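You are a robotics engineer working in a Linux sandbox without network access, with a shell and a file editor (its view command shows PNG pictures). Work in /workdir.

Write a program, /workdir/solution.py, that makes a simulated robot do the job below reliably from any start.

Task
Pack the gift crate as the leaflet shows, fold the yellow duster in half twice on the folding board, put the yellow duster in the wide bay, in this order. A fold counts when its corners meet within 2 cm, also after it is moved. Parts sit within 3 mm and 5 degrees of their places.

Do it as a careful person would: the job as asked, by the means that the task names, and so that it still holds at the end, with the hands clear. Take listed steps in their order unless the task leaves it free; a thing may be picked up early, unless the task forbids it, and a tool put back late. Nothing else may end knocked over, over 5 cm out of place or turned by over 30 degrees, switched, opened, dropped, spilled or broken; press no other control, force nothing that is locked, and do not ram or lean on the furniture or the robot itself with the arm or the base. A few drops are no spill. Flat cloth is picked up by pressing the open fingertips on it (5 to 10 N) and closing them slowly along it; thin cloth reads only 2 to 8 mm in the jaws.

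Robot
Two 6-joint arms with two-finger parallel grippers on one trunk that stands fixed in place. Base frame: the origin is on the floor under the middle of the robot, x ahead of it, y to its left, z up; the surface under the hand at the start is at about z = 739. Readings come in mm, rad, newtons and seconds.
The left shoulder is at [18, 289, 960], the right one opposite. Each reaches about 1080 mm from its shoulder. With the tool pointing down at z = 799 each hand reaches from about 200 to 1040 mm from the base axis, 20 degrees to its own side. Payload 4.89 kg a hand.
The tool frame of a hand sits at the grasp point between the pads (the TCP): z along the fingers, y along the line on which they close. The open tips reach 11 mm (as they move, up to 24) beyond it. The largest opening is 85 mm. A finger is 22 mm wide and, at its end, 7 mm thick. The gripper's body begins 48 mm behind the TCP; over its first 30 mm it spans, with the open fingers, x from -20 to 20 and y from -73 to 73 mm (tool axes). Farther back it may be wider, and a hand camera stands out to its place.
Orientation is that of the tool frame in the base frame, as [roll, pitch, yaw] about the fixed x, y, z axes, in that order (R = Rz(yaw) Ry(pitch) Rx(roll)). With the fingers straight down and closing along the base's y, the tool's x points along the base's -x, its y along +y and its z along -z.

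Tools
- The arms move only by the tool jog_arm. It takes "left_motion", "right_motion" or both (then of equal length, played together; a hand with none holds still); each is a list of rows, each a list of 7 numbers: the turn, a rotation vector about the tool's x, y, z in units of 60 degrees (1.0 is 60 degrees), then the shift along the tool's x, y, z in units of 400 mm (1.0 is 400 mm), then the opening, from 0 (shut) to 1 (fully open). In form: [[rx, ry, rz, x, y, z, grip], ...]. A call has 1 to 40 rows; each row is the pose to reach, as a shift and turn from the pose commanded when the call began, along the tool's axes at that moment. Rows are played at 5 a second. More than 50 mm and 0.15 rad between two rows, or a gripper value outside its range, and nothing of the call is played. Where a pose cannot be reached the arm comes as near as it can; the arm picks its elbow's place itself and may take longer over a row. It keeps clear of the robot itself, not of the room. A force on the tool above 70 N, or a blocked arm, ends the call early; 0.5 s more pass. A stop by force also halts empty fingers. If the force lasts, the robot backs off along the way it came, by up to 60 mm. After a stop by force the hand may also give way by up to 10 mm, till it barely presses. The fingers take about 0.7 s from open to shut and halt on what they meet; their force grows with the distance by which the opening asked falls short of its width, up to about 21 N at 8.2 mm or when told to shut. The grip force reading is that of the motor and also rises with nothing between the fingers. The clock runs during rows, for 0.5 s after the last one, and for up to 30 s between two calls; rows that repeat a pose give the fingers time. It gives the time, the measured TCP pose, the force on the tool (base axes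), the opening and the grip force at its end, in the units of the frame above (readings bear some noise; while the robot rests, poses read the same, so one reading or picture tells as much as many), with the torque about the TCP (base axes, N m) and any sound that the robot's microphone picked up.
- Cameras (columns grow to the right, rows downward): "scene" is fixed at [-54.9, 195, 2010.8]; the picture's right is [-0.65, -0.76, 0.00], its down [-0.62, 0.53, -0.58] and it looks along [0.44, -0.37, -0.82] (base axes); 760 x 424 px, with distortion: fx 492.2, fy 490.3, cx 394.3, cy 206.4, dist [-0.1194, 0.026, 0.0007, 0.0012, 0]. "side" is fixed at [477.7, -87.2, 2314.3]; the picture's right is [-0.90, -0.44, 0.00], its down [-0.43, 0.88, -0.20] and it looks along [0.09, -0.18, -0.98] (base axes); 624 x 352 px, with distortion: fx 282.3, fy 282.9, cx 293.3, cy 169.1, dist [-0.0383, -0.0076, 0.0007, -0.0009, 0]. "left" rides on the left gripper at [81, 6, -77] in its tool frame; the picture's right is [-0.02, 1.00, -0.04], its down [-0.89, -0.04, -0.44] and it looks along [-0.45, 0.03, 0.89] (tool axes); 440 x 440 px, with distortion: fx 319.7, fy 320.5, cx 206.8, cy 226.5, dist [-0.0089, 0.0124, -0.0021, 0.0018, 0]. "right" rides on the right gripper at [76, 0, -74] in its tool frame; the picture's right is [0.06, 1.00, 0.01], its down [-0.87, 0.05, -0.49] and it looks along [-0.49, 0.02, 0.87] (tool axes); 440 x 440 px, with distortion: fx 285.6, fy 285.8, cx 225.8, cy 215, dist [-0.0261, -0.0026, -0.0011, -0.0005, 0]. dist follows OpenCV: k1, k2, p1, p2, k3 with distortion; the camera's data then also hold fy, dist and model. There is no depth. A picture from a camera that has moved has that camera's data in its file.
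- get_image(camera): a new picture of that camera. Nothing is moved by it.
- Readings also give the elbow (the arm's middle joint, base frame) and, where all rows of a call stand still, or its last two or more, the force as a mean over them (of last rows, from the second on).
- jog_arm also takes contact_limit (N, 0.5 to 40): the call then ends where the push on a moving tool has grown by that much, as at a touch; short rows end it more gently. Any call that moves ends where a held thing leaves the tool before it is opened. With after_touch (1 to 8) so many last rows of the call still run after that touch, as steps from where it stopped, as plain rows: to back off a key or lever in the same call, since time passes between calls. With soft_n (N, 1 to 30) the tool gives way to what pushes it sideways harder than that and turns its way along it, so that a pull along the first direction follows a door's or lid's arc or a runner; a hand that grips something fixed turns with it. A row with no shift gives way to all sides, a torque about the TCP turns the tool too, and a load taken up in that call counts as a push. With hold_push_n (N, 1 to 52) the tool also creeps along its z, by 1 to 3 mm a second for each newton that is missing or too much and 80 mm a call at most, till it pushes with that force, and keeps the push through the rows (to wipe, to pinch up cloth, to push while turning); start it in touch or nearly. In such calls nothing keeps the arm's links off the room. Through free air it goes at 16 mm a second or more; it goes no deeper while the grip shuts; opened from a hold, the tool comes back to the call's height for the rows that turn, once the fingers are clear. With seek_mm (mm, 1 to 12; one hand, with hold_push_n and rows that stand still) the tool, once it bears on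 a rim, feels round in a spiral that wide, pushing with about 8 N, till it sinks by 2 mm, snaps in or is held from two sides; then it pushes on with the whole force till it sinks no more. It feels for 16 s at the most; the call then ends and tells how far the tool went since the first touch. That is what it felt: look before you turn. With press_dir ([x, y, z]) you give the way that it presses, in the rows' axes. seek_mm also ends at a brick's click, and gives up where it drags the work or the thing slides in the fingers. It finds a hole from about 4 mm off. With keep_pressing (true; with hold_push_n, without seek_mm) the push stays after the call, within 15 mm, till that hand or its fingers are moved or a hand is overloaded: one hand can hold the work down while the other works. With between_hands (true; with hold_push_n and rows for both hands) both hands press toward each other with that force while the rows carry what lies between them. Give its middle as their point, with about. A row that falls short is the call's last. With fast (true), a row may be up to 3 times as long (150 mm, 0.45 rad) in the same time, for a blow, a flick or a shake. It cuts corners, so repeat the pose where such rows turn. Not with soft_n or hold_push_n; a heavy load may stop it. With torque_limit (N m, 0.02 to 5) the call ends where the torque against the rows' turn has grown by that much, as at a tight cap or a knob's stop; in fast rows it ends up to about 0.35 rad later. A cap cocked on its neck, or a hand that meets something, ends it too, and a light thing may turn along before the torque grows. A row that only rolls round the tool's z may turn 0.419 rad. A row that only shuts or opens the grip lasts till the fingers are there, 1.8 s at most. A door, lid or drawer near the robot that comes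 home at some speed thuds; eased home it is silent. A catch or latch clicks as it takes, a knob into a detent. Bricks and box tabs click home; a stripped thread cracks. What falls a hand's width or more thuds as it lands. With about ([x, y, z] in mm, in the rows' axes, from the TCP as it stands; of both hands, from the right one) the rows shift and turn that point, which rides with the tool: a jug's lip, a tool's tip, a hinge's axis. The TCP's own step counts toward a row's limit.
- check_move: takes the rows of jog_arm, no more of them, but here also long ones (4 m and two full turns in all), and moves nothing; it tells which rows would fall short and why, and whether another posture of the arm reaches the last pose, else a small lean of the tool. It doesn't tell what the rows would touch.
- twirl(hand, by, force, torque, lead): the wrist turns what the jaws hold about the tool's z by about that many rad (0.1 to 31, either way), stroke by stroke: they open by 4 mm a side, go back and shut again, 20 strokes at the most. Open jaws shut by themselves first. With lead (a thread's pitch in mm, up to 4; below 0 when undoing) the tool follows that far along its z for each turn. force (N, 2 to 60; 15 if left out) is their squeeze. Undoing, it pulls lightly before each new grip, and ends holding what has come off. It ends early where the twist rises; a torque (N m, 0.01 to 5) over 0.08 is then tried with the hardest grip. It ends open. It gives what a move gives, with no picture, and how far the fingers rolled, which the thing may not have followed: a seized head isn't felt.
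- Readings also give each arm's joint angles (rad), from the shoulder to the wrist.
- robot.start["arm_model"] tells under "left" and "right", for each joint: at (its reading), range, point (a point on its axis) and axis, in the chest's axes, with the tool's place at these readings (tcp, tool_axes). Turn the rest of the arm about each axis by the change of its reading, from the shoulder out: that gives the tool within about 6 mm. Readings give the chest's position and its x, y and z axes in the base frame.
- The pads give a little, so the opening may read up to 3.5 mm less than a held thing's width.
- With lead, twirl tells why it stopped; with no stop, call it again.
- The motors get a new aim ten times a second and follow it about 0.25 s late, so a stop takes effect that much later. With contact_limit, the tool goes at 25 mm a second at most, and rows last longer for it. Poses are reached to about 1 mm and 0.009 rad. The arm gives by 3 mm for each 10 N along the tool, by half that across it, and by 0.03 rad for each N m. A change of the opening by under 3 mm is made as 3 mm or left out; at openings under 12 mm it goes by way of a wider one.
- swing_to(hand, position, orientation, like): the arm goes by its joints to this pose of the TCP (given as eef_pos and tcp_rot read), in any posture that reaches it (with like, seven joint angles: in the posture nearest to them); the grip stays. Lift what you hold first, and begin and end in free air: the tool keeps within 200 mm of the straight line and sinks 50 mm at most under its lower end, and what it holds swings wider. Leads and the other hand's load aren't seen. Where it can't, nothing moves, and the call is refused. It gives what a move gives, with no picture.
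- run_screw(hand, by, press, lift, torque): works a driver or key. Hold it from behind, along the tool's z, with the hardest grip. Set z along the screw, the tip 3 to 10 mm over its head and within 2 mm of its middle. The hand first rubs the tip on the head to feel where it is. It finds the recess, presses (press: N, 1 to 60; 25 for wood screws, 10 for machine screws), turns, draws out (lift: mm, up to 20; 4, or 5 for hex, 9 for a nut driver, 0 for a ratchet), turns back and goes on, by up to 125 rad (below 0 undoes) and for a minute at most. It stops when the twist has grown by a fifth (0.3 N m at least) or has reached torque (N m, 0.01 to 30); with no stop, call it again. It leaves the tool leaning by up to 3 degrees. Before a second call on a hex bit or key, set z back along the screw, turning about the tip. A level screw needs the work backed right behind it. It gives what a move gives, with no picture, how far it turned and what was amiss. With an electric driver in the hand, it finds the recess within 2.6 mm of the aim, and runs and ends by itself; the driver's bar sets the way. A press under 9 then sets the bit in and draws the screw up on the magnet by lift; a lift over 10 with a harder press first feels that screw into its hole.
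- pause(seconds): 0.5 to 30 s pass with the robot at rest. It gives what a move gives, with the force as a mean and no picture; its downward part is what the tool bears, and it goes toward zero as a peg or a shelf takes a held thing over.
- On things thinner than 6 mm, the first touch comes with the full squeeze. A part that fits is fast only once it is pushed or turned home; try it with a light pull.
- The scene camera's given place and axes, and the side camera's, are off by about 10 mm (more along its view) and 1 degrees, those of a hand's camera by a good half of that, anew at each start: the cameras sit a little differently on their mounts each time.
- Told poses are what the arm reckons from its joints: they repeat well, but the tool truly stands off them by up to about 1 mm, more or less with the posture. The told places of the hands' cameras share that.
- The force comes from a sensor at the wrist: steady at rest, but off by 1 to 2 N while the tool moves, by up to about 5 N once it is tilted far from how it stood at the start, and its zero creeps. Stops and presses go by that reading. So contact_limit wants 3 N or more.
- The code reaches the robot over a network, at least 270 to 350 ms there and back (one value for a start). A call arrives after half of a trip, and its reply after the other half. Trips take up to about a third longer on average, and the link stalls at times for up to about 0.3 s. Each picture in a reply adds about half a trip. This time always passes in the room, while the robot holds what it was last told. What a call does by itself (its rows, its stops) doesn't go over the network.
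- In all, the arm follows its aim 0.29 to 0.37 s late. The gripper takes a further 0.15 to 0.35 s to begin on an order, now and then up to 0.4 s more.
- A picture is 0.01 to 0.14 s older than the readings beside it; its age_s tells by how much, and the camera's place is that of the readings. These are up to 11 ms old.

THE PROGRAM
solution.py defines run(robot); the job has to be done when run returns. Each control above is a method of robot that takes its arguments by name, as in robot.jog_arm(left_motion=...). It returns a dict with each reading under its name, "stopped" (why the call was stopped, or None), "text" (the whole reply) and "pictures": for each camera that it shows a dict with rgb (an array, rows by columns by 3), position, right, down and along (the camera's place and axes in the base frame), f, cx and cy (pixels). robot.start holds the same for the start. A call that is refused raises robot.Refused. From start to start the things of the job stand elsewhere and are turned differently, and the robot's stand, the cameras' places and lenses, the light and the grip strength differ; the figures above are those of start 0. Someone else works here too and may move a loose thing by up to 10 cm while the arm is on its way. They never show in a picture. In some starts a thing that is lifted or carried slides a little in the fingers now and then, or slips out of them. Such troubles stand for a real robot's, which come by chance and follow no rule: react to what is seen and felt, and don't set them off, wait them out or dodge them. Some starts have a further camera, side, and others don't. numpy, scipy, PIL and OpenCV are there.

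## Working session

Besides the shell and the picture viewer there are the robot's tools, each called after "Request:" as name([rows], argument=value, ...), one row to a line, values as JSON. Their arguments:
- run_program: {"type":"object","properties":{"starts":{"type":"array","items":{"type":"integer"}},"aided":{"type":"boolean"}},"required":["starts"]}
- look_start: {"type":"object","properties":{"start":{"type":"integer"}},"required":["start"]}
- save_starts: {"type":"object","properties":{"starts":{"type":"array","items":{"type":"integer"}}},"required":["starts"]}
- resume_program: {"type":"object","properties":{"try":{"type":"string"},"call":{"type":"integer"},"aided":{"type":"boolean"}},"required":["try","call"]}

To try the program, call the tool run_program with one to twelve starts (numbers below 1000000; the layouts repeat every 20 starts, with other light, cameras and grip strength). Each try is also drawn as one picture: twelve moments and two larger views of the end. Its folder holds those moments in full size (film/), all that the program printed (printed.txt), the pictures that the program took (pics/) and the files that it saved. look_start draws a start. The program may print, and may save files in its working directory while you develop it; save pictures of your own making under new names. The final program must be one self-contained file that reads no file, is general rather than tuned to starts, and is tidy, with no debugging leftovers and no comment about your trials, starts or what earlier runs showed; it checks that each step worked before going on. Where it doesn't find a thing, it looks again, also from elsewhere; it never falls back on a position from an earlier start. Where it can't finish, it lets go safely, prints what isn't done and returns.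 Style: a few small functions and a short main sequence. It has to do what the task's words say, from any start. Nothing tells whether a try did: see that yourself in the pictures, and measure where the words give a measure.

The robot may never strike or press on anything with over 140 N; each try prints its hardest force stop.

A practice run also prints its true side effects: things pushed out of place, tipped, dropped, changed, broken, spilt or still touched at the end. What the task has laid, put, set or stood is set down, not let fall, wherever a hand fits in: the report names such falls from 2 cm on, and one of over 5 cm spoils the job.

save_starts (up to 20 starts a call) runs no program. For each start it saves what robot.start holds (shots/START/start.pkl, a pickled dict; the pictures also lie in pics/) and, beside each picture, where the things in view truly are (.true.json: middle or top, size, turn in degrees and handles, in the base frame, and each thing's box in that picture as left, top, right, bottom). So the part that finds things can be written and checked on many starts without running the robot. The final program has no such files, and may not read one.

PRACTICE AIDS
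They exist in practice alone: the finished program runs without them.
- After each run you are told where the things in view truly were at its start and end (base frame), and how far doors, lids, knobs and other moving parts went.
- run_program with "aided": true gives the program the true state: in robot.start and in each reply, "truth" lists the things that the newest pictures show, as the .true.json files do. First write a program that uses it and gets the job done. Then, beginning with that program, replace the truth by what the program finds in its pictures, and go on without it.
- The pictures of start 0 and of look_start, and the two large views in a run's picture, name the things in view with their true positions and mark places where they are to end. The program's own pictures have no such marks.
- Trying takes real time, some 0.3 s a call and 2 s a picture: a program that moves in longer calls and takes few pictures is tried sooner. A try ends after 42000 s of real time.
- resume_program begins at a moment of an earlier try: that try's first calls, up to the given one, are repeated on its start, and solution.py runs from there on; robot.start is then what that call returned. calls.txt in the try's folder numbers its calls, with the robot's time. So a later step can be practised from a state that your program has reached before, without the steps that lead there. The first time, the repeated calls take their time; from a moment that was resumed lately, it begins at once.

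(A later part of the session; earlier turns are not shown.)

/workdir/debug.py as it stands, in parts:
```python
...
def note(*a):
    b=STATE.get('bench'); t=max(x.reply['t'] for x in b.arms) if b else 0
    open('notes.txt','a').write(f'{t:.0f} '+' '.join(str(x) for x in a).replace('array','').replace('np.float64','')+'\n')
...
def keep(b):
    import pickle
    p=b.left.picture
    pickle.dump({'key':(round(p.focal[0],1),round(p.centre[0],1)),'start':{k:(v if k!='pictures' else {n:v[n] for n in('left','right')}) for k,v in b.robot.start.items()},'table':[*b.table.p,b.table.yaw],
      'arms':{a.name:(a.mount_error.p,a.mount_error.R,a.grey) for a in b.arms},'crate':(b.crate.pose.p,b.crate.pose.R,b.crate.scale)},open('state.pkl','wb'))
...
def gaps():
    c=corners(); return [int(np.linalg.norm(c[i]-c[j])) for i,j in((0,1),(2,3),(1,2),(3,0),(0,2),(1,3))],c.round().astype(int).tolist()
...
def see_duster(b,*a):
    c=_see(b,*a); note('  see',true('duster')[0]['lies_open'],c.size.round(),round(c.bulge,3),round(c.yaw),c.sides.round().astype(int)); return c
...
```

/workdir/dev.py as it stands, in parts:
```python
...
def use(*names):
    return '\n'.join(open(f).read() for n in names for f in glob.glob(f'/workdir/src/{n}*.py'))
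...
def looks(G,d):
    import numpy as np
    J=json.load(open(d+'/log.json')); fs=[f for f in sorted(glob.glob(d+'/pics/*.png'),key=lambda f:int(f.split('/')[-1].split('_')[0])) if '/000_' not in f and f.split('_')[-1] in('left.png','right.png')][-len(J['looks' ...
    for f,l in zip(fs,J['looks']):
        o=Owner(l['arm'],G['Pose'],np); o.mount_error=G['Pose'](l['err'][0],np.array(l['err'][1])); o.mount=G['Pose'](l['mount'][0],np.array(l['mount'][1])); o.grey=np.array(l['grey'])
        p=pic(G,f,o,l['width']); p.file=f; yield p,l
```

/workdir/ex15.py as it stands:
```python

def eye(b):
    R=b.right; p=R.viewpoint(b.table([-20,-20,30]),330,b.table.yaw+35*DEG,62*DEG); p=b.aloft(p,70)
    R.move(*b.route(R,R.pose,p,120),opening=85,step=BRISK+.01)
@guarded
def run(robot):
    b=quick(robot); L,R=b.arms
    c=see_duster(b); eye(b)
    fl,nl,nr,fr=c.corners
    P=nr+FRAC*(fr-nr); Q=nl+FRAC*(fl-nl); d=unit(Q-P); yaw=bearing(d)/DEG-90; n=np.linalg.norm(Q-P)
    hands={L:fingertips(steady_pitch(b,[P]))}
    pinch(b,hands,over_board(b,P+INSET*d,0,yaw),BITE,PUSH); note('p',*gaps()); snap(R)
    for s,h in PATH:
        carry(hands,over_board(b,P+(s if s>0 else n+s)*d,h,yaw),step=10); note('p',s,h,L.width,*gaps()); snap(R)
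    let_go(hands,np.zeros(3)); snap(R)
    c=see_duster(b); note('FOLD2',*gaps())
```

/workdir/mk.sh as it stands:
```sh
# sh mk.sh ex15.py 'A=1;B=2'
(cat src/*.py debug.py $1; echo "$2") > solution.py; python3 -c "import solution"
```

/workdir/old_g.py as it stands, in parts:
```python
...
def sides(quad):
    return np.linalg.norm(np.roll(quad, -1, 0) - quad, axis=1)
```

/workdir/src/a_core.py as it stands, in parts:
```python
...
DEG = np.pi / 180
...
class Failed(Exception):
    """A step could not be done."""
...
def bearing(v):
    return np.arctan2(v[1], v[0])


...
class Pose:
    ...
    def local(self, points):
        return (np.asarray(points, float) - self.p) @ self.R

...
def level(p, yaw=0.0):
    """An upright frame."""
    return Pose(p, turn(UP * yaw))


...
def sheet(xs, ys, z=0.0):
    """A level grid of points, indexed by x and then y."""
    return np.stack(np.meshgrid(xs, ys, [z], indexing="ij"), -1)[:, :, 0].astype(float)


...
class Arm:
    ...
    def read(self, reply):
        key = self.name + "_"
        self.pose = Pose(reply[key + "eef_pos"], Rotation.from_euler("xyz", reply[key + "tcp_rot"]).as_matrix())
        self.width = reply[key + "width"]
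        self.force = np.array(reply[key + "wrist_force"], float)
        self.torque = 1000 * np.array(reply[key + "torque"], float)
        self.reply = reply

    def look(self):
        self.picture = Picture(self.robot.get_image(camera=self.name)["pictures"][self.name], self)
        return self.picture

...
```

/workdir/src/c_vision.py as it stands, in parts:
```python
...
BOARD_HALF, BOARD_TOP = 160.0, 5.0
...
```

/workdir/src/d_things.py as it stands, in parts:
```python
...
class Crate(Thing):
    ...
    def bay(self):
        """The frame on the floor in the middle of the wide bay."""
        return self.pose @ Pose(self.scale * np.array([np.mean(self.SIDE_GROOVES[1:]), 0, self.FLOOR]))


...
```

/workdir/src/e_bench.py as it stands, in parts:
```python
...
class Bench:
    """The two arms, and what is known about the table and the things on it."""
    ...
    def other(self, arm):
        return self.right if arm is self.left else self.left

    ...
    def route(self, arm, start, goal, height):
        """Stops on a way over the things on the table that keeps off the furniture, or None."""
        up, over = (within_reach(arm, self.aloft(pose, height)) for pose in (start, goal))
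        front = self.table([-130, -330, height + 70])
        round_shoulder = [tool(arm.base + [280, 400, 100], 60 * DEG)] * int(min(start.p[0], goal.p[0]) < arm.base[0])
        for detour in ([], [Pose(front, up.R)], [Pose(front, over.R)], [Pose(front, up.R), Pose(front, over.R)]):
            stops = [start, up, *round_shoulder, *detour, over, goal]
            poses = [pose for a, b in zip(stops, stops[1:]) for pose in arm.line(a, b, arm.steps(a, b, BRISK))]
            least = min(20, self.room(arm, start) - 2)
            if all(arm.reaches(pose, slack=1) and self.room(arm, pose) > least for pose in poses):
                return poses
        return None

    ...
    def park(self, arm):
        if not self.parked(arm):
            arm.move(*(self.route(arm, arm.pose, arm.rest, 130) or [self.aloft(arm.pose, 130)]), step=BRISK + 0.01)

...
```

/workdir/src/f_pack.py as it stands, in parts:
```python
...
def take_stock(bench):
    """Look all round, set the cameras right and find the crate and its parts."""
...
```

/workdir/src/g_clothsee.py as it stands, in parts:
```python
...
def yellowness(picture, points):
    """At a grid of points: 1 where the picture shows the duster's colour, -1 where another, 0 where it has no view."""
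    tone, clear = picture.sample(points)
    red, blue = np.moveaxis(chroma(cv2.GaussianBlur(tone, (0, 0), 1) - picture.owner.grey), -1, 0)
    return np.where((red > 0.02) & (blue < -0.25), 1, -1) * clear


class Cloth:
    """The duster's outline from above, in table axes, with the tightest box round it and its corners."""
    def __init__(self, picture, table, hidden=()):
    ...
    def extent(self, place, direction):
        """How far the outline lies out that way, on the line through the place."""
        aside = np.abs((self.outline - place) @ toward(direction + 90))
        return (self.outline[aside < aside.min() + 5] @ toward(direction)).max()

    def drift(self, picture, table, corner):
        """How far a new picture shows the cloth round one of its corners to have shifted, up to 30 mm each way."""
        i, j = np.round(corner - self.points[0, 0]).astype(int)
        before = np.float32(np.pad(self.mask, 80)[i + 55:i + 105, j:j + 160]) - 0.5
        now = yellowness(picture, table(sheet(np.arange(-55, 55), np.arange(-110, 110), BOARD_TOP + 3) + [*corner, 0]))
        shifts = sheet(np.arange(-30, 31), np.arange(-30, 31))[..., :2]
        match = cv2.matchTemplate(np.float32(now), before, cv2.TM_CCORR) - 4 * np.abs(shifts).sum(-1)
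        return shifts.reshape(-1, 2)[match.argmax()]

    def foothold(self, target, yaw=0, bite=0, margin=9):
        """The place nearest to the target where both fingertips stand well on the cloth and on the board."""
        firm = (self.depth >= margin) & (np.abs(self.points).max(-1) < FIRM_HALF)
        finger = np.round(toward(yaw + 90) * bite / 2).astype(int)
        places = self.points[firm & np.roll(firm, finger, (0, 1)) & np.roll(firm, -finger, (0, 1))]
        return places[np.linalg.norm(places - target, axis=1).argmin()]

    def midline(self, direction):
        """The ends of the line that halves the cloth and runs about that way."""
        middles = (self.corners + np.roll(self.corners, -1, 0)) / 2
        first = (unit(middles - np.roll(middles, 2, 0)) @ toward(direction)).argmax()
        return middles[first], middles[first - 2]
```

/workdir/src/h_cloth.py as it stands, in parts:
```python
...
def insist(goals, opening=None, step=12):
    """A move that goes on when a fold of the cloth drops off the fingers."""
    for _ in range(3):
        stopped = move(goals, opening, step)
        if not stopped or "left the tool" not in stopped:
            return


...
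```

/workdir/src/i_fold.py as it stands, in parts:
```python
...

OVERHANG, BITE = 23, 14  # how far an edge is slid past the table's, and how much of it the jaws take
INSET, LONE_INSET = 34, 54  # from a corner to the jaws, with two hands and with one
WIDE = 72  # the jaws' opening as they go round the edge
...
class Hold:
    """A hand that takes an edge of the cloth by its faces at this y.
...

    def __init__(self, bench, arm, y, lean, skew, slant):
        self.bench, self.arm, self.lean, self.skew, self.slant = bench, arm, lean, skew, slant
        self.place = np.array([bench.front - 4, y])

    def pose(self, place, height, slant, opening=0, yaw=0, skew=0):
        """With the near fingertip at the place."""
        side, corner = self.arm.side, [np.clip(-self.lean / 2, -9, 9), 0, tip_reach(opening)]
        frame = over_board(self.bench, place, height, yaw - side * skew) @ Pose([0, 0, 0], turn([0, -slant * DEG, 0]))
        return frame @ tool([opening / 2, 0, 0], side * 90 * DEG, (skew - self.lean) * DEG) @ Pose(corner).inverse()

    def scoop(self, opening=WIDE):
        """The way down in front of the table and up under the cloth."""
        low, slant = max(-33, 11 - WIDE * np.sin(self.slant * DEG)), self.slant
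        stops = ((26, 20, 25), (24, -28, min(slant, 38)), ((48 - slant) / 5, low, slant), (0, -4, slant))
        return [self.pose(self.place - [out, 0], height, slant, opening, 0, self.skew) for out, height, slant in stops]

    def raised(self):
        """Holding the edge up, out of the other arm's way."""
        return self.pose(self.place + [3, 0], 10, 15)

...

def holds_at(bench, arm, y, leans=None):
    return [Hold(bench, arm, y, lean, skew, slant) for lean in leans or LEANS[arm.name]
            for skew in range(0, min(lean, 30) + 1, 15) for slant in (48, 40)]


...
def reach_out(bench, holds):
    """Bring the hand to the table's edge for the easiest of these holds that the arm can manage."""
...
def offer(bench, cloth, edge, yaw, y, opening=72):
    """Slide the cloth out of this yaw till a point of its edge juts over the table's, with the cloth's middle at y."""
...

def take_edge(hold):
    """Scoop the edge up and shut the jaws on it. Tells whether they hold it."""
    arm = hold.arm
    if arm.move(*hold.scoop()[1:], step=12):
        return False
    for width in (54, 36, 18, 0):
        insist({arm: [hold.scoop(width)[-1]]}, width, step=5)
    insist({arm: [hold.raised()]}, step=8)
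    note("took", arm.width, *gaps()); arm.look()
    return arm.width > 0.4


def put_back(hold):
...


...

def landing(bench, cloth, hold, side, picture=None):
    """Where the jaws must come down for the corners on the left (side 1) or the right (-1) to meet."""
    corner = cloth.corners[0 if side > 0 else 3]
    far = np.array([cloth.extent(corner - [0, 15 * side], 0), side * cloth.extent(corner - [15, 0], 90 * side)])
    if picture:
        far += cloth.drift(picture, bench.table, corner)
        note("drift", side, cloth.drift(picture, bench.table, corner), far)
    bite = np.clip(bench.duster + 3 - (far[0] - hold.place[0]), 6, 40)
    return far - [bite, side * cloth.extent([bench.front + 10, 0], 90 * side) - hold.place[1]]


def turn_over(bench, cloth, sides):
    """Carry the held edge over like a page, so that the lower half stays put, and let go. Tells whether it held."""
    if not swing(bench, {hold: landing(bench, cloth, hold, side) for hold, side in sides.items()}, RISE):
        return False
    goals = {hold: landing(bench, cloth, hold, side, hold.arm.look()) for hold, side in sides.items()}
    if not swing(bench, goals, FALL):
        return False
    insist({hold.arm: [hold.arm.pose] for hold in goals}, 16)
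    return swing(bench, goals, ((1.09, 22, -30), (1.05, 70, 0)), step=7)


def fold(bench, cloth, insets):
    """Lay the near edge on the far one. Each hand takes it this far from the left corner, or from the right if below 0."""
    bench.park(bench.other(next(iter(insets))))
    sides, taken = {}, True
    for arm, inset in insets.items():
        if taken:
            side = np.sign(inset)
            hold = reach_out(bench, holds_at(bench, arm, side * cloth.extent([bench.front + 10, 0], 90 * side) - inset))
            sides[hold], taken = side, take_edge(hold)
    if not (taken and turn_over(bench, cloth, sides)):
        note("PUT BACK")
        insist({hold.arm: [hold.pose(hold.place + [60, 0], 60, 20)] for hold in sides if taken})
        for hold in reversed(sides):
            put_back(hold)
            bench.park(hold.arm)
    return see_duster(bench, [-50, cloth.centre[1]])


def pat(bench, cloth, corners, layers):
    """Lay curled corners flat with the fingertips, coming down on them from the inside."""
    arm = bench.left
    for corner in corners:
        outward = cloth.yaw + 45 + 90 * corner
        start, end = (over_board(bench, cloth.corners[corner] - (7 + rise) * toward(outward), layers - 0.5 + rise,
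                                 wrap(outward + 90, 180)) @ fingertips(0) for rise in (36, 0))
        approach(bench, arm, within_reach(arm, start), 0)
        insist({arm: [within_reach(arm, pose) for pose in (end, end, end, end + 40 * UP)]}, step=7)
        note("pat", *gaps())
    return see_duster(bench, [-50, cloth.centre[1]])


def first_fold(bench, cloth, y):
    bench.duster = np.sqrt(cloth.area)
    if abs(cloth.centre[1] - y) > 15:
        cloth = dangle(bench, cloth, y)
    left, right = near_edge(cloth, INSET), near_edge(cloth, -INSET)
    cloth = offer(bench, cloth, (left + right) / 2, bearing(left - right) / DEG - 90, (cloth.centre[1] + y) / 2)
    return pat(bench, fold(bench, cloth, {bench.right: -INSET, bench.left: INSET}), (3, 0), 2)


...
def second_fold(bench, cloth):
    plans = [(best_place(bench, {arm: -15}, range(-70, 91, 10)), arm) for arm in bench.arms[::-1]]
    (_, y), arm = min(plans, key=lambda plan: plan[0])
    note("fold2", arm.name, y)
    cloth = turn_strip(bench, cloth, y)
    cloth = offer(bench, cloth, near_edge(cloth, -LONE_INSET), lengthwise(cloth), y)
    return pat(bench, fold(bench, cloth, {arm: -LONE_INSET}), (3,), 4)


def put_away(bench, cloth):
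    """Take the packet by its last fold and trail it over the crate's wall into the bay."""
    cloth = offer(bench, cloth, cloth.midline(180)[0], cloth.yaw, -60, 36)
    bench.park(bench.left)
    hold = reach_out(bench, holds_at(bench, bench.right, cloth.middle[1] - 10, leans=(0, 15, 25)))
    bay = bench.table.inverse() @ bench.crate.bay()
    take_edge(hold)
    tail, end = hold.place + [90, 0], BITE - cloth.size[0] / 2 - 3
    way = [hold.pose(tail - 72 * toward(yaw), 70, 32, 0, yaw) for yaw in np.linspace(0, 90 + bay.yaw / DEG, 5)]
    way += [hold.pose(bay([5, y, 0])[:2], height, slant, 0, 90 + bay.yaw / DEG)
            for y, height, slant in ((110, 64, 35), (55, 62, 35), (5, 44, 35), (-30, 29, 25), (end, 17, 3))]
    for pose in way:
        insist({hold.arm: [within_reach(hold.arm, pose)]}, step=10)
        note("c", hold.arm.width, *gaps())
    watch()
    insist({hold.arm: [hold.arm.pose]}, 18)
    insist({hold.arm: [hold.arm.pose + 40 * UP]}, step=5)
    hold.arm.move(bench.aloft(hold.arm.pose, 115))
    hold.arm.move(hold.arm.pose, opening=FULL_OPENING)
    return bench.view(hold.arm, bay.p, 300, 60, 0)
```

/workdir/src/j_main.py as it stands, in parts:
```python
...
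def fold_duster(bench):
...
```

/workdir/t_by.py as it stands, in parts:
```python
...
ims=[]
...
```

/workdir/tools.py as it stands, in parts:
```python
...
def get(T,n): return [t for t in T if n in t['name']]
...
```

```bash
cd /workdir && python3 - <<'E'
p='src/g_clothsee.py'; s=open(p).read()
a=s.index('    def drift'); b=s.index('    def foothold')
s=s[:a]+'''    def far_corner(self, side):
        """Where the far edge meets the left one (side 1) or the right one (-1), were the corner not curled."""
        corner = self.corners[0 if side > 0 else 3]
        return np.array([self.extent(corner - [0, 15 * side], 0), side * self.extent(corner - [15, 0], 90 * side)])

    def drift(self, picture, table, side):
        """How far along x a new picture shows the far edge to have shifted on that side."""
        edge = [[self.extent([0, y], 0), y, BOARD_TOP + 2] for y in self.far_corner(side)[1] - side * np.arange(20, 110)]
        shifts = np.arange(-30, 31)
        seen = yellowness(picture, table(sheet(shifts, [0]) + edge))
        return shifts[np.cumsum(seen[:, seen.all(0)][:, :30].sum(1) - 0.1 * np.sign(shifts)).argmax()]

'''+s[b:]
open(p,'w').write(s)

p='src/e_bench.py'; s=open(p).read()
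s=s.replace("arm.base + [280, 400, 100], 60 * DEG","arm.base + [200, 440, 100], 70 * DEG")
open(p,'w').write(s)

p='src/i_fold.py'; s=open(p).read()
s=s.replace('''    def __init__(self, bench, arm, y, lean, skew, slant):
        self.bench, self.arm, self.lean, self.skew, self.slant = bench, arm, lean, skew, slant
        self.place = np.array([bench.front - 4, y])
''','''    def __init__(self, bench, arm, y, overhang, lean, skew, slant):
        self.bench, self.arm, self.lean, self.skew, self.slant = bench, arm, lean, skew, slant
        self.swing, self.lift = np.clip([0.8 * (overhang - 13), 0.6 * (overhang - 10)], 0, 9)
        self.place = np.array([bench.front - 4 - self.swing, y])
''')
s=s.replace('''        """The way down in front of the table and up under the cloth."""
        low, slant = max(-33, 11 - WIDE * np.sin(self.slant * DEG)), self.slant
        stops = ((26, 20, 25), (24, -28, min(slant, 38)), ((48 - slant) / 5, low, slant), (0, -4, slant))
        return [self.pose(self.place - [out, 0], height, slant, opening, 0, self.skew) for out, height, slant in stops]
''','''        """The way down in front of the table, up under the hanging edge, and out with it till that is level."""
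        slant, front, y = self.slant, self.bench.front, self.place[1]
        stops = ((30, 20, 25), (28, -28, min(slant, 38)), (4 + (48 - slant) / 5, -33, slant), (4.5, -20, slant),
                 (4 + self.swing, -8, slant), (4 + self.swing, self.lift - 4, slant))
        return [self.pose([front - out, y], height, slant, opening, 0, self.skew) for out, height, slant in stops]
''')
s=s.replace("self.pose(self.place + [3, 0], 10, 15)","self.pose(self.place + [12, 0], 14, 0)")
s=s.replace('''def holds_at(bench, arm, y, leans=None):
    return [Hold(bench, arm, y, lean,''','''def holds_at(bench, arm, y, overhang=16, leans=None):
    return [Hold(bench, arm, y, overhang, lean,''')
a=s.index('def landing'); b=s.index('def turn_over')
s=s[:a]+'''def near_corner(bench, cloth, side):
    """Where the overhanging corner on that side would lie if it did not droop, judged by the far edge."""
    return np.array([cloth.far_corner(side)[0] - bench.duster + 2, side * cloth.extent([bench.front + 10, 0], 90 * side)])


def landing(bench, cloth, hold, side, picture=None):
    """Where the jaws must come down for the corners on that side to meet; the picture shows what has shifted."""
    drift = [cloth.drift(picture, bench.table, side) if picture else 0, 0]
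    note("drift", side, drift[0]) if picture else 0
    return cloth.far_corner(side) + drift - (hold.place - near_corner(bench, cloth, side) - drift) * [1, -1] - [5, 0]


'''+s[b:]
a=s.index('def fold('); b=s.index('def pat(')
s=s[:a]+'''def trim(bench, cloth, sides):
    """Slide the cloth again while the near edge juts out too little on one of these sides, or too much."""
    for _ in range(3):
        corners = np.array([near_corner(bench, cloth, side) for side in sides])
        note("over", (bench.front - corners[:, 0]).round())
        if np.abs(bench.front - 17 - corners[:, 0]).max() < 8:
            break
        yaw = bearing(corners[1] - corners[0]) / DEG - 90 if len(sides) > 1 else 0
        cloth = offer(bench, cloth, corners.mean(0) - [7, 0], yaw, cloth.centre[1])
    return cloth


def fold(bench, cloth, sides, inset):
    """Lay the near edge on the far one. Each arm takes it this far from the corner on its side, 1 or -1."""
    for _ in range(3):
        cloth, holds = trim(bench, cloth, sides.values()), {}
        bench.park(bench.other(next(iter(sides))))
        for arm, side in sides.items():
            x, y = near_corner(bench, cloth, side)
            hold = reach_out(bench, holds_at(bench, arm, y - side * inset, bench.front - x))
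            holds[hold] = side
            if not take_edge(hold):
                break
        else:
            if turn_over(bench, cloth, holds):
                return see_duster(bench, [-50, cloth.centre[1]])
            insist({hold.arm: [hold.pose(hold.place + [60, 0], 60, 20)] for hold in holds})
        note("PUT BACK")
        for hold in reversed(holds):
            put_back(hold)
            bench.park(hold.arm)
        cloth = see_duster(bench, [-50, cloth.centre[1]])
    raise Failed("the duster's edge does not stay in the jaws")


'''+s[b:]
s=s.replace("fold(bench, cloth, {bench.right: -INSET, bench.left: INSET})","fold(bench, cloth, {bench.right: -1, bench.left: 1}, INSET)")
s=s.replace("fold(bench, cloth, {arm: -LONE_INSET})","fold(bench, cloth, {arm: -1}, LONE_INSET)")
s=s.replace("cloth.midline(180)[0], cloth.yaw, -60, 36)","cloth.midline(180)[0] + [3, 0], cloth.yaw, -76, 36)")
s=s.replace("cloth.middle[1] - 10, leans=(0, 15, 25))","cloth.middle[1] + 10, 13, leans=(0, 15, 25))")
s=s.replace('''    insist({arm: [hold.raised()]}, step=8)
    note("took", arm.width, *gaps()); arm.look()
''','''    note("took", arm.width, *gaps()); arm.look()
''')
s=s.replace('''            if not take_edge(hold):
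                break
''','''            if not take_edge(hold):
                break
            insist({arm: [hold.raised()]}, step=8)
''')
s=s.replace('''    take_edge(hold)
    tail''','''    hold.lift = 8
    take_edge(hold)
    tail''')
s=s.replace("bay([5, y, 0])","bay([-10, y, 0])")
open(p,'w').write(s)
E
cat > t_f3.py <<'E'
from dev import *
exec(use('a_','b_','c_','g_'))
for d in sorted(glob.glob(f'runs/{sys.argv[1]}*'),key=lambda d:int(d.split('start')[1])):
    L=looks(globals(),d); out=[d[-2:]]
    for i,(p,l) in enumerate(L):
        if 'see_duster' in l['by']: last=p,l
        if 'turn_over' in l['by']:
            table=level(l['table'][:3],l['table'][3]); c=Cloth(last[0],table)
            C0,C1=(table.local(get(x['truth'],'duster')[0]['own_corners']) for x in (last[1],l))
            seen=1 if l['arm']=='right' else -1; side=-seen if 'first_fold' in l['by'] else -1
            k=np.where((C0[:,0]>-100)&(side*(C0[:,1]-c.centre[1])>0))[0]
            out+=['|',l['arm'][0],'%d/%.0f'%(c.drift(p,table,side),(C1-C0)[k,0].mean())]
    print(*out)
E
python3 t_f3.py 067; python3 t_by.py 0.5 5 '066_start1?:put_away:-1' '066_start9:put_away:-1'
```

```text
t2
10
14 | r 0/-2 | l -8/-11 | l -8/-8
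15 | r -7/-6 | l -9/-12 | r -7/-5
16 | r -7/-14 | l -5/-3 | r -9/-8
17 | r -5/-6 | l -3/-4 | r -2/-3
18 | r -1/-7 | l -8/-8 | r -5/-4
19 | r 5/5 | l -2/-4 | r -1/-4
63
```

View /workdir/v/a.png

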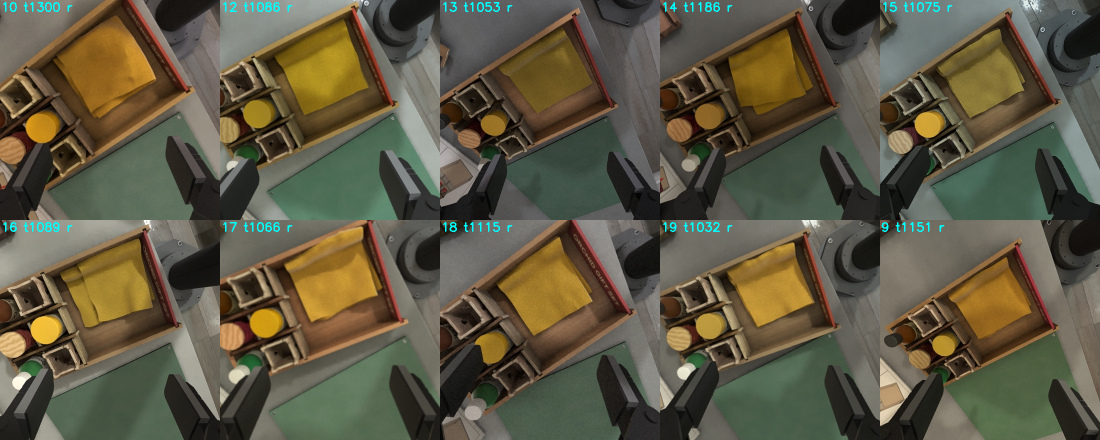

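```bash
cd /workdir && python3 - <<'E'
p='src/i_fold.py'; s=open(p).read()
s=s.replace("* [1, -1] - [5, 0]","* [1, -1] - [3, 0]")
s=s.replace("BITE - cloth.size[0] / 2 - 3","24 - cloth.size[0] / 2")
s=s.replace("bay([-10, y, 0])","bay([-12, y, 0])").replace("(5, 44, 35), (-30, 29, 25)","(8, 46, 35), (-22, 29, 25)")
s=s.replace("OVERHANG, BITE = 23, 14  # how far an edge is slid past the table's, and how much of it the jaws take","OVERHANG = 23  # how far an edge is slid past the table's")
open(p,'w').write(s)
E
cat > ex29.py <<'E'

@guarded
def run(robot):
    b=Bench(robot); take_stock(b); keep(b)
    put_away(b,fold_duster(b)); note('END',*gaps())
E
sh mk.sh ex29.py ''
```

```text
(no output)
```

Request:
run_program(starts=[2,63,10,14,15,16,17,18,19,8], aided=true)

```text
start 2: the program ran to its end; ended at 481 s after 247 calls; force stops 0; side effects: none; picture: runs/068_start2/film.png
truly, at the start (base frame, mm): long pale divider middle [713.0, 52.0, 764.0], turned -77.0 degrees; short dark divider middle [648.0, 41.0, 764.0], turned -76.0 degrees; long pale divider middle [746.0, 60.0, 764.0], turned -77.0 degrees; short dark divider middle [683.0, 36.0, 764.0], turned -77.0 degrees; name board middle [614.0, 38.0, 764.0], turned -74.0 degrees; feed bottle middle [501.0, 56.0, 783.0], turned -84.0 degrees; twine spool middle [497.0, -128.0, 771.0], turned -44.0 degrees; oil bottle middle [430.0, 38.0, 783.0], turned 61.0 degrees; seedling pot middle [576.0, -70.0, 771.0], turned -84.0 degrees; wax jar middle [527.0, -1.0, 770.0], turned 102.0 degrees; seedling pot middle [448.0, -63.0, 771.0], turned -60.0 degrees; yellow duster middle [439.0, 507.0, 761.0], its own corners [[501.0, 590.0, 759.0], [524.0, 527.0, 752.0], [342.0, 417.0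, 746.0], [409.0, 580.0, 754.0]], 34% lying open; folding board top [462.0, 516.0, 745.0], turned -77.0 degrees; wide bay top [468.0, 241.0, 746.0], turned -83.0 degrees; gift crate middle [524.0, 248.0, 763.0], turned -83.0 degrees; wooden pot middle [888.0, -220.0, 1208.0], turned -74.0 degrees
truly, at the end (base frame, mm): long pale divider middle [713.0, 52.0, 764.0], turned -77.0 degrees; short dark divider middle [648.0, 41.0, 764.0], turned -76.0 degrees; long pale divider middle [746.0, 60.0, 764.0], turned -77.0 degrees; short dark divider middle [683.0, 36.0, 764.0], turned -77.0 degrees; name board middle [614.0, 38.0, 764.0], turned -74.0 degrees; feed bottle middle [501.0, 56.0, 783.0], turned -84.0 degrees; twine spool middle [497.0, -128.0, 771.0], turned -44.0 degrees; oil bottle middle [430.0, 38.0, 783.0], turned 61.0 degrees; seedling pot middle [576.0, -70.0, 771.0], turned -84.0 degrees; wax jar middle [527.0, -1.0, 770.0], turned 102.0 degrees; seedling pot middle [448.0, -63.0, 771.0], turned -60.0 degrees; yellow duster middle [351.0, 572.0, 747.0], its own corners [[246.0, 479.0, 729.0], [238.0, 488.0, 744.0], [489.0, 542.0, 746.0], [494.0, 552.0, 747.0]], 50% lying open; folding board top [462.0, 516.0, 745.0], turned -77.0 degrees; wide bay top [468.0, 241.0, 746.0], turned -83.0 degrees; gift crate middle [524.0, 248.0, 763.0], turned -83.0 degrees

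start 63: the program ran to its end; ended at 568 s after 279 calls; force stops 0; side effects: none; picture: runs/068_start63/film.png
truly, at the start (base frame, mm): long pale divider middle [584.0, -97.0, 767.0], turned -84.0 degrees; short dark divider middle [616.0, -94.0, 767.0], turned -84.0 degrees; long pale divider middle [712.0, -84.0, 767.0], turned -84.0 degrees; short dark divider middle [648.0, -90.0, 767.0], turned -84.0 degrees; name board middle [680.0, -87.0, 767.0], turned -84.0 degrees; feed bottle middle [511.0, -72.0, 785.0], turned -146.0 degrees; twine spool middle [452.0, -74.0, 774.0], turned -22.0 degrees; oil bottle middle [380.0, -57.0, 785.0], turned 131.0 degrees; seedling pot middle [538.0, -181.0, 773.0], turned 64.0 degrees; wax jar middle [444.0, -208.0, 773.0], turned 36.0 degrees; seedling pot middle [389.0, -124.0, 773.0], turned 104.0 degrees; yellow duster middle [515.0, 427.0, 766.0], its own corners [[591.0, 508.0, 758.0], [596.0, 433.0, 765.0], [417.0, 363.0, 749.0], [501.0, 491.0, 772.0]], 31% lying open; folding board top [493.0, 406.0, 749.0], turned -84.0 degrees; wide bay top [455.0, 139.0, 749.0], turned -94.0 degrees; leaflet middle [857.0, 157.0, 883.0], turned -76.0 degrees; wooden pot middle [819.0, -379.0, 1215.0], turned -82.0 degrees
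truly, at the end (base frame, mm): long pale divider middle [584.0, -97.0, 767.0], turned -84.0 degrees; short dark divider middle [616.0, -94.0, 767.0], turned -84.0 degrees; long pale divider middle [712.0, -84.0, 767.0], turned -84.0 degrees; short dark divider middle [648.0, -90.0, 767.0], turned -84.0 degrees; name board middle [680.0, -87.0, 767.0], turned -84.0 degrees; feed bottle middle [511.0, -72.0, 785.0], turned -146.0 degrees; twine spool middle [452.0, -74.0, 774.0], turned -22.0 degrees; oil bottle middle [380.0, -57.0, 785.0], turned 131.0 degrees; seedling pot middle [538.0, -181.0, 773.0], turned 64.0 degrees; wax jar middle [444.0, -208.0, 773.0], turned 36.0 degrees; seedling pot middle [389.0, -124.0, 773.0], turned 104.0 degrees; yellow duster middle [437.0, 130.0, 763.0], its own corners [[443.0, 195.0, 750.0], [436.0, 195.0, 751.0], [407.0, 191.0, 750.0], [380.0, 170.0, 750.0]], 16% lying open; folding board top [493.0, 406.0, 749.0], turned -84.0 degrees; wide bay top [455.0, 139.0, 749.0], turned -94.0 degrees; gift crate middle [510.0, 136.0, 766.0], turned -94.0 degrees; leaflet middle [857.0, 157.0, 883.0], turned -76.0 degrees

start 10: the program ran to its end; ended at 663 s after 332 calls; force stops 0; side effects: none; picture: runs/068_start10/film.png
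truly, at the start (base frame, mm): long pale divider middle [532.0, -216.0, 764.0], turned 81.0 degrees; short dark divider middle [568.0, -222.0, 764.0], turned -99.0 degrees; long pale divider middle [677.0, -239.0, 764.0], turned -99.0 degrees; short dark divider middle [604.0, -227.0, 764.0], turned -99.0 degrees; name board middle [643.0, -220.0, 764.0], turned 79.0 degrees; feed bottle middle [402.0, -130.0, 785.0], turned -2.0 degrees; twine spool middle [503.0, -115.0, 772.0], turned 140.0 degrees; oil bottle middle [508.0, -338.0, 785.0], turned -96.0 degrees; seedling pot middle [574.0, -341.0, 771.0], turned 100.0 degrees; wax jar middle [459.0, -165.0, 771.0], turned 77.0 degrees; seedling pot middle [367.0, -243.0, 771.0], turned 83.0 degrees; yellow duster middle [582.0, 302.0, 760.0], its own corners [[636.0, 367.0, 743.0], [676.0, 305.0, 747.0], [487.0, 250.0, 743.0], [546.0, 374.0, 743.0]], 30% lying open; wide bay top [458.0, 22.0, 743.0], turned -97.0 degrees; wooden pot middle [695.0, -550.0, 1207.0], turned -97.0 degrees; gift crate middle [520.0, 14.0, 763.0], turned -97.0 degrees; leaflet middle [822.0, -36.0, 862.0], turned -98.0 degrees
truly, at the end (base frame, mm): long pale divider middle [532.0, -216.0, 764.0], turned 81.0 degrees; short dark divider middle [568.0, -222.0, 764.0], turned -99.0 degrees; long pale divider middle [677.0, -239.0, 764.0], turned -99.0 degrees; short dark divider middle [604.0, -227.0, 764.0], turned -99.0 degrees; name board middle [643.0, -220.0, 764.0], turned 79.0 degrees; feed bottle middle [402.0, -130.0, 785.0], turned -2.0 degrees; twine spool middle [503.0, -115.0, 772.0], turned 140.0 degrees; oil bottle middle [508.0, -338.0, 785.0], turned -96.0 degrees; seedling pot middle [574.0, -341.0, 771.0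], turned 100.0 degrees; wax jar middle [459.0, -165.0, 771.0], turned 77.0 degrees; seedling pot middle [367.0, -243.0, 771.0], turned 83.0 degrees; yellow duster middle [456.0, 11.0, 749.0], its own corners [[513.0, 78.0, 746.0], [512.0, 76.0, 745.0], [519.0, 74.0, 744.0], [515.0, 66.0, 749.0]], 26% lying open; folding board top [582.0, 292.0, 742.0], turned -99.0 degrees; wide bay top [458.0, 22.0, 743.0], turned -97.0 degrees; gift crate middle [520.0, 14.0, 763.0], turned -97.0 degrees; leaflet middle [822.0, -36.0, 862.0], turned -98.0 degrees

start 14: the program ran to its end; ended at 511 s after 262 calls; force stops 0; side effects: none; picture: runs/068_start14/film.png
truly, at the start (base frame, mm): long pale divider middle [785.0, -79.0, 776.0], turned -86.0 degrees; short dark divider middle [713.0, -75.0, 776.0], turned -84.0 degrees; long pale divider middle [751.0, -88.0, 776.0], turned 97.0 degrees; short dark divider middle [820.0, -64.0, 776.0], turned 96.0 degrees; name board middle [677.0, -78.0, 776.0], turned -84.0 degrees; feed bottle middle [514.0, -119.0, 796.0], turned -104.0 degrees; twine spool middle [600.0, -24.0, 783.0], turned -82.0 degrees; oil bottle middle [497.0, -200.0, 796.0], turned 105.0 degrees; seedling pot middle [617.0, -189.0, 783.0], turned -56.0 degrees; wax jar middle [510.0, -30.0, 782.0], turned -107.0 degrees; seedling pot middle [606.0, -104.0, 783.0], turned -79.0 degrees; yellow duster middle [613.0, 396.0, 772.0], its own corners [[679.0, 491.0, 769.0], [695.0, 417.0, 769.0], [538.0, 304.0, 755.0], [510.0, 427.0, 755.0]], 33% lying open; folding board top [595.0, 426.0, 755.0], turned -84.0 degrees; wide bay top [555.0, 130.0, 756.0], turned -90.0 degrees; gift crate middle [616.0, 130.0, 775.0], turned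 -90.0 degrees; wooden pot middle [918.0, -361.0, 1217.0], turned -82.0 degrees
truly, at the end (base frame, mm): long pale divider middle [785.0, -79.0, 776.0], turned -86.0 degrees; short dark divider middle [713.0, -75.0, 776.0], turned -84.0 degrees; long pale divider middle [751.0, -88.0, 776.0], turned 97.0 degrees; short dark divider middle [820.0, -64.0, 776.0], turned 96.0 degrees; name board middle [677.0, -78.0, 776.0], turned -84.0 degrees; feed bottle middle [514.0, -119.0, 796.0], turned -104.0 degrees; twine spool middle [600.0, -24.0, 783.0], turned -82.0 degrees; oil bottle middle [497.0, -200.0, 796.0], turned 105.0 degrees; seedling pot middle [617.0, -189.0, 783.0], turned -56.0 degrees; wax jar middle [510.0, -30.0, 782.0], turned -107.0 degrees; seedling pot middle [606.0, -104.0, 783.0], turned -79.0 degrees; yellow duster middle [551.0, 123.0, 759.0], its own corners [[608.0, 188.0, 759.0], [606.0, 191.0, 758.0], [601.0, 190.0, 758.0], [602.0, 189.0, 757.0]], 26% lying open; folding board top [595.0, 426.0, 755.0], turned -84.0 degrees; wide bay top [555.0, 130.0, 756.0], turned -90.0 degrees; gift crate middle [616.0, 130.0, 775.0], turned -90.0 degrees; leaflet middle [955.0, 153.0, 876.0], turned -88.0 degrees

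start 15: the program ran to its end; ended at 537 s after 262 calls; force stops 0; side effects: none; picture: runs/068_start15/film.png
truly, at the start (base frame, mm): long pale divider middle [698.0, -300.0, 770.0], turned 85.0 degrees; short dark divider middle [768.0, -306.0, 770.0], turned 85.0 degrees; long pale divider middle [627.0, -286.0, 770.0], turned -95.0 degrees; short dark divider middle [733.0, -294.0, 770.0], turned 85.0 degrees; name board middle [663.0, -297.0, 770.0], turned 85.0 degrees; feed bottle middle [703.0, -430.0, 790.0], turned 36.0 degrees; twine spool middle [447.0, -239.0, 778.0], turned 125.0 degrees; oil bottle middle [426.0, -344.0, 790.0], turned -72.0 degrees; seedling pot middle [564.0, -397.0, 777.0], turned -113.0 degrees; wax jar middle [535.0, -313.0, 777.0], turned -73.0 degrees; seedling pot middle [553.0, -202.0, 777.0], turned 85.0 degrees; yellow duster middle [627.0, 192.0, 766.0], its own corners [[680.0, 298.0, 766.0], [702.0, 229.0, 767.0], [557.0, 103.0, 750.0], [537.0, 246.0, 751.0]], 34% lying open; folding board top [637.0, 217.0, 750.0], turned -95.0 degrees; wide bay top [534.0, -64.0, 751.0], turned -92.0 degrees; gift crate middle [594.0, -67.0, 769.0], turned -92.0 degrees; wooden pot middle [812.0, -616.0, 1215.0], turned -93.0 degrees
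truly, at the end (base frame, mm): long pale divider middle [698.0, -300.0, 770.0], turned 85.0 degrees; short dark divider middle [768.0, -306.0, 770.0], turned 85.0 degrees; long pale divider middle [627.0, -286.0, 770.0], turned -95.0 degrees; short dark divider middle [733.0, -294.0, 770.0], turned 85.0 degrees; name board middle [663.0, -297.0, 770.0], turned 85.0 degrees; feed bottle middle [703.0, -430.0, 790.0], turned 36.0 degrees; twine spool middle [447.0, -239.0, 778.0], turned 125.0 degrees; oil bottle middle [426.0, -344.0, 790.0], turned -72.0 degrees; seedling pot middle [564.0, -397.0, 777.0], turned -113.0 degrees; wax jar middle [535.0, -313.0, 777.0], turned -73.0 degrees; seedling pot middle [553.0, -202.0, 777.0], turned 85.0 degrees; yellow duster middle [534.0, -75.0, 754.0], its own corners [[597.0, -16.0, 757.0], [592.0, -13.0, 753.0], [592.0, -9.0, 752.0], [588.0, -10.0, 751.0]], 26% lying open; folding board top [637.0, 217.0, 750.0], turned -95.0 degrees; wide bay top [534.0, -64.0, 751.0], turned -92.0 degrees; gift crate middle [594.0, -67.0, 769.0], turned -92.0 degrees; leaflet middle [981.0, -130.0, 884.0], turned -95.0 degrees

start 16: the program ran to its end; ended at 556 s after 284 calls; force stops 0; side effects: none; picture: runs/068_start16/film.png
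truly, at the start (base frame, mm): long pale divider middle [654.0, -365.0, 756.0], turned -97.0 degrees; short dark divider middle [584.0, -356.0, 756.0], turned -97.0 degrees; long pale divider middle [689.0, -369.0, 756.0], turned -97.0 degrees; short dark divider middle [551.0, -342.0, 756.0], turned 82.0 degrees; name board middle [619.0, -360.0, 756.0], turned 83.0 degrees; feed bottle middle [376.0, -310.0, 776.0], turned -155.0 degrees; twine spool middle [460.0, -279.0, 764.0], turned -144.0 degrees; oil bottle middle [750.0, -434.0, 776.0], turned -111.0 degrees; seedling pot middle [488.0, -374.0, 763.0], turned 30.0 degrees; wax jar middle [379.0, -426.0, 763.0], turned -175.0 degrees; seedling pot middle [408.0, -368.0, 763.0], turned 59.0 degrees; yellow duster middle [565.0, 167.0, 753.0], its own corners [[657.0, 207.0, 741.0], [653.0, 131.0, 748.0], [440.0, 138.0, 736.0], [592.0, 226.0, 747.0]], 31% lying open; folding board top [582.0, 159.0, 736.0], turned -97.0 degrees; wide bay top [459.0, -123.0, 737.0], turned -101.0 degrees; gift crate middle [518.0, -134.0, 755.0], turned -101.0 degrees; leaflet middle [881.0, -173.0, 859.0], turned -103.0 degrees
truly, at the end (base frame, mm): long pale divider middle [654.0, -365.0, 756.0], turned -97.0 degrees; short dark divider middle [584.0, -356.0, 756.0], turned -97.0 degrees; long pale divider middle [689.0, -369.0, 756.0], turned -97.0 degrees; short dark divider middle [551.0, -342.0, 756.0], turned 82.0 degrees; name board middle [619.0, -360.0, 756.0], turned 83.0 degrees; feed bottle middle [376.0, -310.0, 776.0], turned -155.0 degrees; twine spool middle [460.0, -279.0, 764.0], turned -144.0 degrees; oil bottle middle [750.0, -434.0, 776.0], turned -111.0 degrees; seedling pot middle [488.0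, -374.0, 763.0], turned 30.0 degrees; wax jar middle [379.0, -426.0, 763.0], turned -175.0 degrees; seedling pot middle [408.0, -368.0, 763.0], turned 59.0 degrees; yellow duster middle [447.0, -140.0, 744.0], its own corners [[544.0, -105.0, 745.0], [438.0, -192.0, 740.0], [490.0, -70.0, 738.0], [546.0, -77.0, 742.0]], 33% lying open; folding board top [582.0, 159.0, 736.0], turned -97.0 degrees; wide bay top [459.0, -123.0, 737.0], turned -101.0 degrees; gift crate middle [518.0, -134.0, 755.0], turned -101.0 degrees; leaflet middle [881.0, -173.0, 859.0], turned -103.0 degrees

start 17: the program ran to its end; ended at 528 s after 266 calls; force stops 0; side effects: none; picture: runs/068_start17/film.png
truly, at the start (base frame, mm): long pale divider middle [770.0, -334.0, 769.0], turned -93.0 degrees; short dark divider middle [702.0, -330.0, 769.0], turned -93.0 degrees; long pale divider middle [803.0, -336.0, 769.0], turned -93.0 degrees; short dark divider middle [736.0, -337.0, 769.0], turned -91.0 degrees; name board middle [669.0, -329.0, 769.0], turned -93.0 degrees; feed bottle middle [501.0, -344.0, 788.0], turned 110.0 degrees; twine spool middle [571.0, -255.0, 776.0], turned -96.0 degrees; oil bottle middle [473.0, -214.0, 788.0], turned -116.0 degrees; seedling pot middle [623.0, -432.0, 776.0], turned -78.0 degrees; wax jar middle [467.0, -416.0, 775.0], turned -11.0 degrees; seedling pot middle [592.0, -375.0, 776.0], turned -85.0 degrees; yellow duster middle [652.0, 225.0, 766.0], its own corners [[739.0, 288.0, 762.0], [727.0, 206.0, 754.0], [546.0, 185.0, 751.0], [614.0, 319.0, 751.0]], 35% lying open; folding board top [660.0, 182.0, 750.0], turned -93.0 degrees; wide bay top [564.0, -109.0, 751.0], turned -102.0 degrees; gift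 crate middle [620.0, -121.0, 768.0], turned -102.0 degrees
truly, at the end (base frame, mm): long pale divider middle [770.0, -334.0, 769.0], turned -93.0 degrees; short dark divider middle [702.0, -330.0, 769.0], turned -93.0 degrees; long pale divider middle [803.0, -336.0, 769.0], turned -93.0 degrees; short dark divider middle [736.0, -337.0, 769.0], turned -91.0 degrees; name board middle [669.0, -329.0, 769.0], turned -93.0 degrees; feed bottle middle [501.0, -344.0, 788.0], turned 110.0 degrees; twine spool middle [571.0, -255.0, 776.0], turned -96.0 degrees; oil bottle middle [473.0, -214.0, 788.0], turned -116.0 degrees; seedling pot middle [623.0, -432.0, 776.0], turned -78.0 degrees; wax jar middle [467.0, -416.0, 775.0], turned -11.0 degrees; seedling pot middle [592.0, -375.0, 776.0], turned -85.0 degrees; yellow duster middle [563.0, -116.0, 756.0], its own corners [[650.0, -99.0, 762.0], [625.0, -61.0, 754.0], [632.0, -57.0, 752.0], [626.0, -63.0, 751.0]], 28% lying open; folding board top [660.0, 182.0, 750.0], turned -93.0 degrees; wide bay top [564.0, -109.0, 751.0], turned -102.0 degrees; gift crate middle [620.0, -121.0, 768.0], turned -102.0 degrees; leaflet middle [965.0, -209.0, 871.0], turned -82.0 degrees

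start 18: the program ran to its end; ended at 344 s after 172 calls; force stops 0; side effects: none; picture: runs/068_start18/film.png
truly, at the start (base frame, mm): long pale divider middle [797.0, -71.0, 771.0], turned -78.0 degrees; short dark divider middle [722.0, -72.0, 771.0], turned -78.0 degrees; long pale divider middle [831.0, -49.0, 771.0], turned -78.0 degrees; short dark divider middle [758.0, -64.0, 771.0], turned -78.0 degrees; name board middle [685.0, -80.0, 771.0], turned -78.0 degrees; feed bottle middle [533.0, -170.0, 793.0], turned -108.0 degrees; twine spool middle [468.0, -50.0, 779.0], turned -133.0 degrees; oil bottle middle [562.0, -32.0, 793.0], turned 16.0 degrees; seedling pot middle [758.0, -198.0, 779.0], turned -172.0 degrees; wax jar middle [633.0, -210.0, 778.0], turned -98.0 degrees; seedling pot middle [607.0, -124.0, 779.0], turned 73.0 degrees; yellow duster middle [536.0, 347.0, 765.0], its own corners [[554.0, 463.0, 771.0], [609.0, 414.0, 754.0], [471.0, 249.0, 750.0], [509.0, 396.0, 769.0]], 32% lying open; folding board top [550.0, 412.0, 750.0], turned -78.0 degrees; wide bay top [556.0, 109.0, 751.0], turned -68.0 degrees; wooden pot middle [959.0, -333.0, 1213.0], turned -76.0 degrees; gift crate middle [615.0, 134.0, 770.0], turned -68.0 degrees
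truly, at the end (base frame, mm): long pale divider middle [797.0, -71.0, 771.0], turned -78.0 degrees; short dark divider middle [722.0, -72.0, 771.0], turned -78.0 degrees; long pale divider middle [831.0, -49.0, 771.0], turned -78.0 degrees; short dark divider middle [758.0, -64.0, 771.0], turned -78.0 degrees; name board middle [685.0, -80.0, 771.0], turned -78.0 degrees; feed bottle middle [533.0, -170.0, 793.0], turned -108.0 degrees; twine spool middle [468.0, -50.0, 779.0], turned -133.0 degrees; oil bottle middle [562.0, -32.0, 793.0], turned 16.0 degrees; seedling pot middle [758.0, -198.0, 779.0], turned -172.0 degrees; wax jar middle [633.0, -210.0, 778.0], turned -98.0 degrees; seedling pot middle [607.0, -124.0, 779.0], turned 73.0 degrees; yellow duster middle [451.0, 430.0, 751.0], its own corners [[604.0, 334.0, 750.0], [362.0, 288.0, 744.0], [297.0, 530.0, 731.0], [546.0, 579.0, 750.0]], 91% lying open; folding board top [550.0, 412.0, 750.0], turned -78.0 degrees; wide bay top [556.0, 109.0, 751.0], turned -68.0 degrees; gift crate middle [615.0, 134.0, 770.0], turned -68.0 degrees

start 19: the program ran to its end; ended at 546 s after 276 calls; force stops 0; side effects: none; picture: runs/068_start19/film.png
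truly, at the start (base frame, mm): long pale divider middle [810.0, -266.0, 755.0], turned -92.0 degrees; short dark divider middle [740.0, -271.0, 755.0], turned -91.0 degrees; long pale divider middle [844.0, -254.0, 755.0], turned -91.0 degrees; short dark divider middle [775.0, -271.0, 755.0], turned -91.0 degrees; name board middle [705.0, -270.0, 755.0], turned -91.0 degrees; feed bottle middle [519.0, -257.0, 775.0], turned 136.0 degrees; twine spool middle [609.0, -166.0, 763.0], turned -139.0 degrees; oil bottle middle [626.0, -239.0, 775.0], turned -83.0 degrees; seedling pot middle [738.0, -385.0, 762.0], turned -152.0 degrees; wax jar middle [662.0, -353.0, 762.0], turned -65.0 degrees; seedling pot middle [573.0, -313.0, 762.0], turned 152.0 degrees; yellow duster middle [656.0, 215.0, 751.0], its own corners [[744.0, 301.0, 750.0], [744.0, 229.0, 745.0], [563.0, 155.0, 736.0], [555.0, 273.0, 736.0]], 35% lying open; folding board top [679.0, 240.0, 736.0], turned -91.0 degrees; wide bay top [589.0, -32.0, 736.0], turned -99.0 degrees; gift crate middle [648.0, -41.0, 754.0], turned -99.0 degrees
truly, at the end (base frame, mm): long pale divider middle [810.0, -266.0, 755.0], turned -92.0 degrees; short dark divider middle [740.0, -271.0, 755.0], turned -91.0 degrees; long pale divider middle [844.0, -254.0, 755.0], turned -91.0 degrees; short dark divider middle [775.0, -271.0, 755.0], turned -91.0 degrees; name board middle [705.0, -270.0, 755.0], turned -91.0 degrees; feed bottle middle [519.0, -257.0, 775.0], turned 136.0 degrees; twine spool middle [609.0, -166.0, 763.0], turned -139.0 degrees; oil bottle middle [626.0, -239.0, 775.0], turned -83.0 degrees; seedling pot middle [738.0, -385.0, 762.0], turned -152.0 degrees; wax jar middle [662.0,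 -353.0, 762.0], turned -65.0 degrees; seedling pot middle [573.0, -313.0, 762.0], turned 152.0 degrees; yellow duster middle [576.0, -40.0, 747.0], its own corners [[647.0, 18.0, 739.0], [644.0, 18.0, 737.0], [566.0, 23.0, 737.0], [547.0, 4.0, 737.0]], 22% lying open; folding board top [679.0, 240.0, 736.0], turned -91.0 degrees; wide bay top [589.0, -32.0, 736.0], turned -99.0 degrees; gift crate middle [648.0, -41.0, 754.0], turned -99.0 degrees; leaflet middle [1007.0, -42.0, 858.0], turned -92.0 degrees

start 8: the program ran to its end; ended at 781 s after 381 calls; force stops 0; side effects: none; picture: runs/068_start8/film.png
truly, at the start (base frame, mm): long pale divider middle [783.0, 16.0, 769.0], turned -76.0 degrees; short dark divider middle [711.0, -3.0, 769.0], turned -76.0 degrees; long pale divider middle [820.0, 25.0, 769.0], turned -76.0 degrees; short dark divider middle [747.0, 6.0, 769.0], turned -76.0 degrees; name board middle [674.0, -12.0, 769.0], turned -76.0 degrees; feed bottle middle [479.0, 30.0, 790.0], turned -63.0 degrees; twine spool middle [576.0, -156.0, 777.0], turned -134.0 degrees; oil bottle middle [480.0, -63.0, 790.0], turned 17.0 degrees; seedling pot middle [633.0, -113.0, 777.0], turned -63.0 degrees; wax jar middle [512.0, -151.0, 776.0], turned -174.0 degrees; seedling pot middle [601.0, -30.0, 777.0], turned -157.0 degrees; yellow duster middle [514.0, 462.0, 762.0], its own corners [[547.0, 541.0, 748.0], [606.0, 484.0, 751.0], [427.0, 394.0, 748.0], [480.0, 523.0, 751.0]], 34% lying open; folding board top [520.0, 475.0, 747.0], turned -76.0 degrees; wide bay top [526.0, 195.0, 748.0], turned -82.0 degrees; gift crate middle [589.0, 204.0, 768.0], turned -82.0 degrees
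truly, at the end (base frame, mm): long pale divider middle [783.0, 16.0, 769.0], turned -76.0 degrees; short dark divider middle [711.0, -3.0, 769.0], turned -76.0 degrees; long pale divider middle [820.0, 25.0, 769.0], turned -76.0 degrees; short dark divider middle [747.0, 6.0, 769.0], turned -76.0 degrees; name board middle [674.0, -12.0, 769.0], turned -76.0 degrees; feed bottle middle [479.0, 30.0, 790.0], turned -63.0 degrees; twine spool middle [576.0, -156.0, 777.0], turned -134.0 degrees; oil bottle middle [480.0, -63.0, 790.0], turned 17.0 degrees; seedling pot middle [633.0, -113.0, 777.0], turned -63.0 degrees; wax jar middle [512.0, -151.0, 776.0], turned -174.0 degrees; seedling pot middle [601.0, -30.0, 777.0], turned -157.0 degrees; yellow duster middle [512.0, 180.0, 761.0], its own corners [[494.0, 244.0, 749.0], [481.0, 234.0, 749.0], [453.0, 217.0, 749.0], [517.0, 235.0, 749.0]], 18% lying open; folding board top [520.0, 475.0, 747.0], turned -76.0 degrees; wide bay top [526.0, 195.0, 748.0], turned -82.0 degrees; gift crate middle [589.0, 204.0, 768.0], turned -82.0 degrees; leaflet middle [928.0, 158.0, 875.0], turned -71.0 degrees
```

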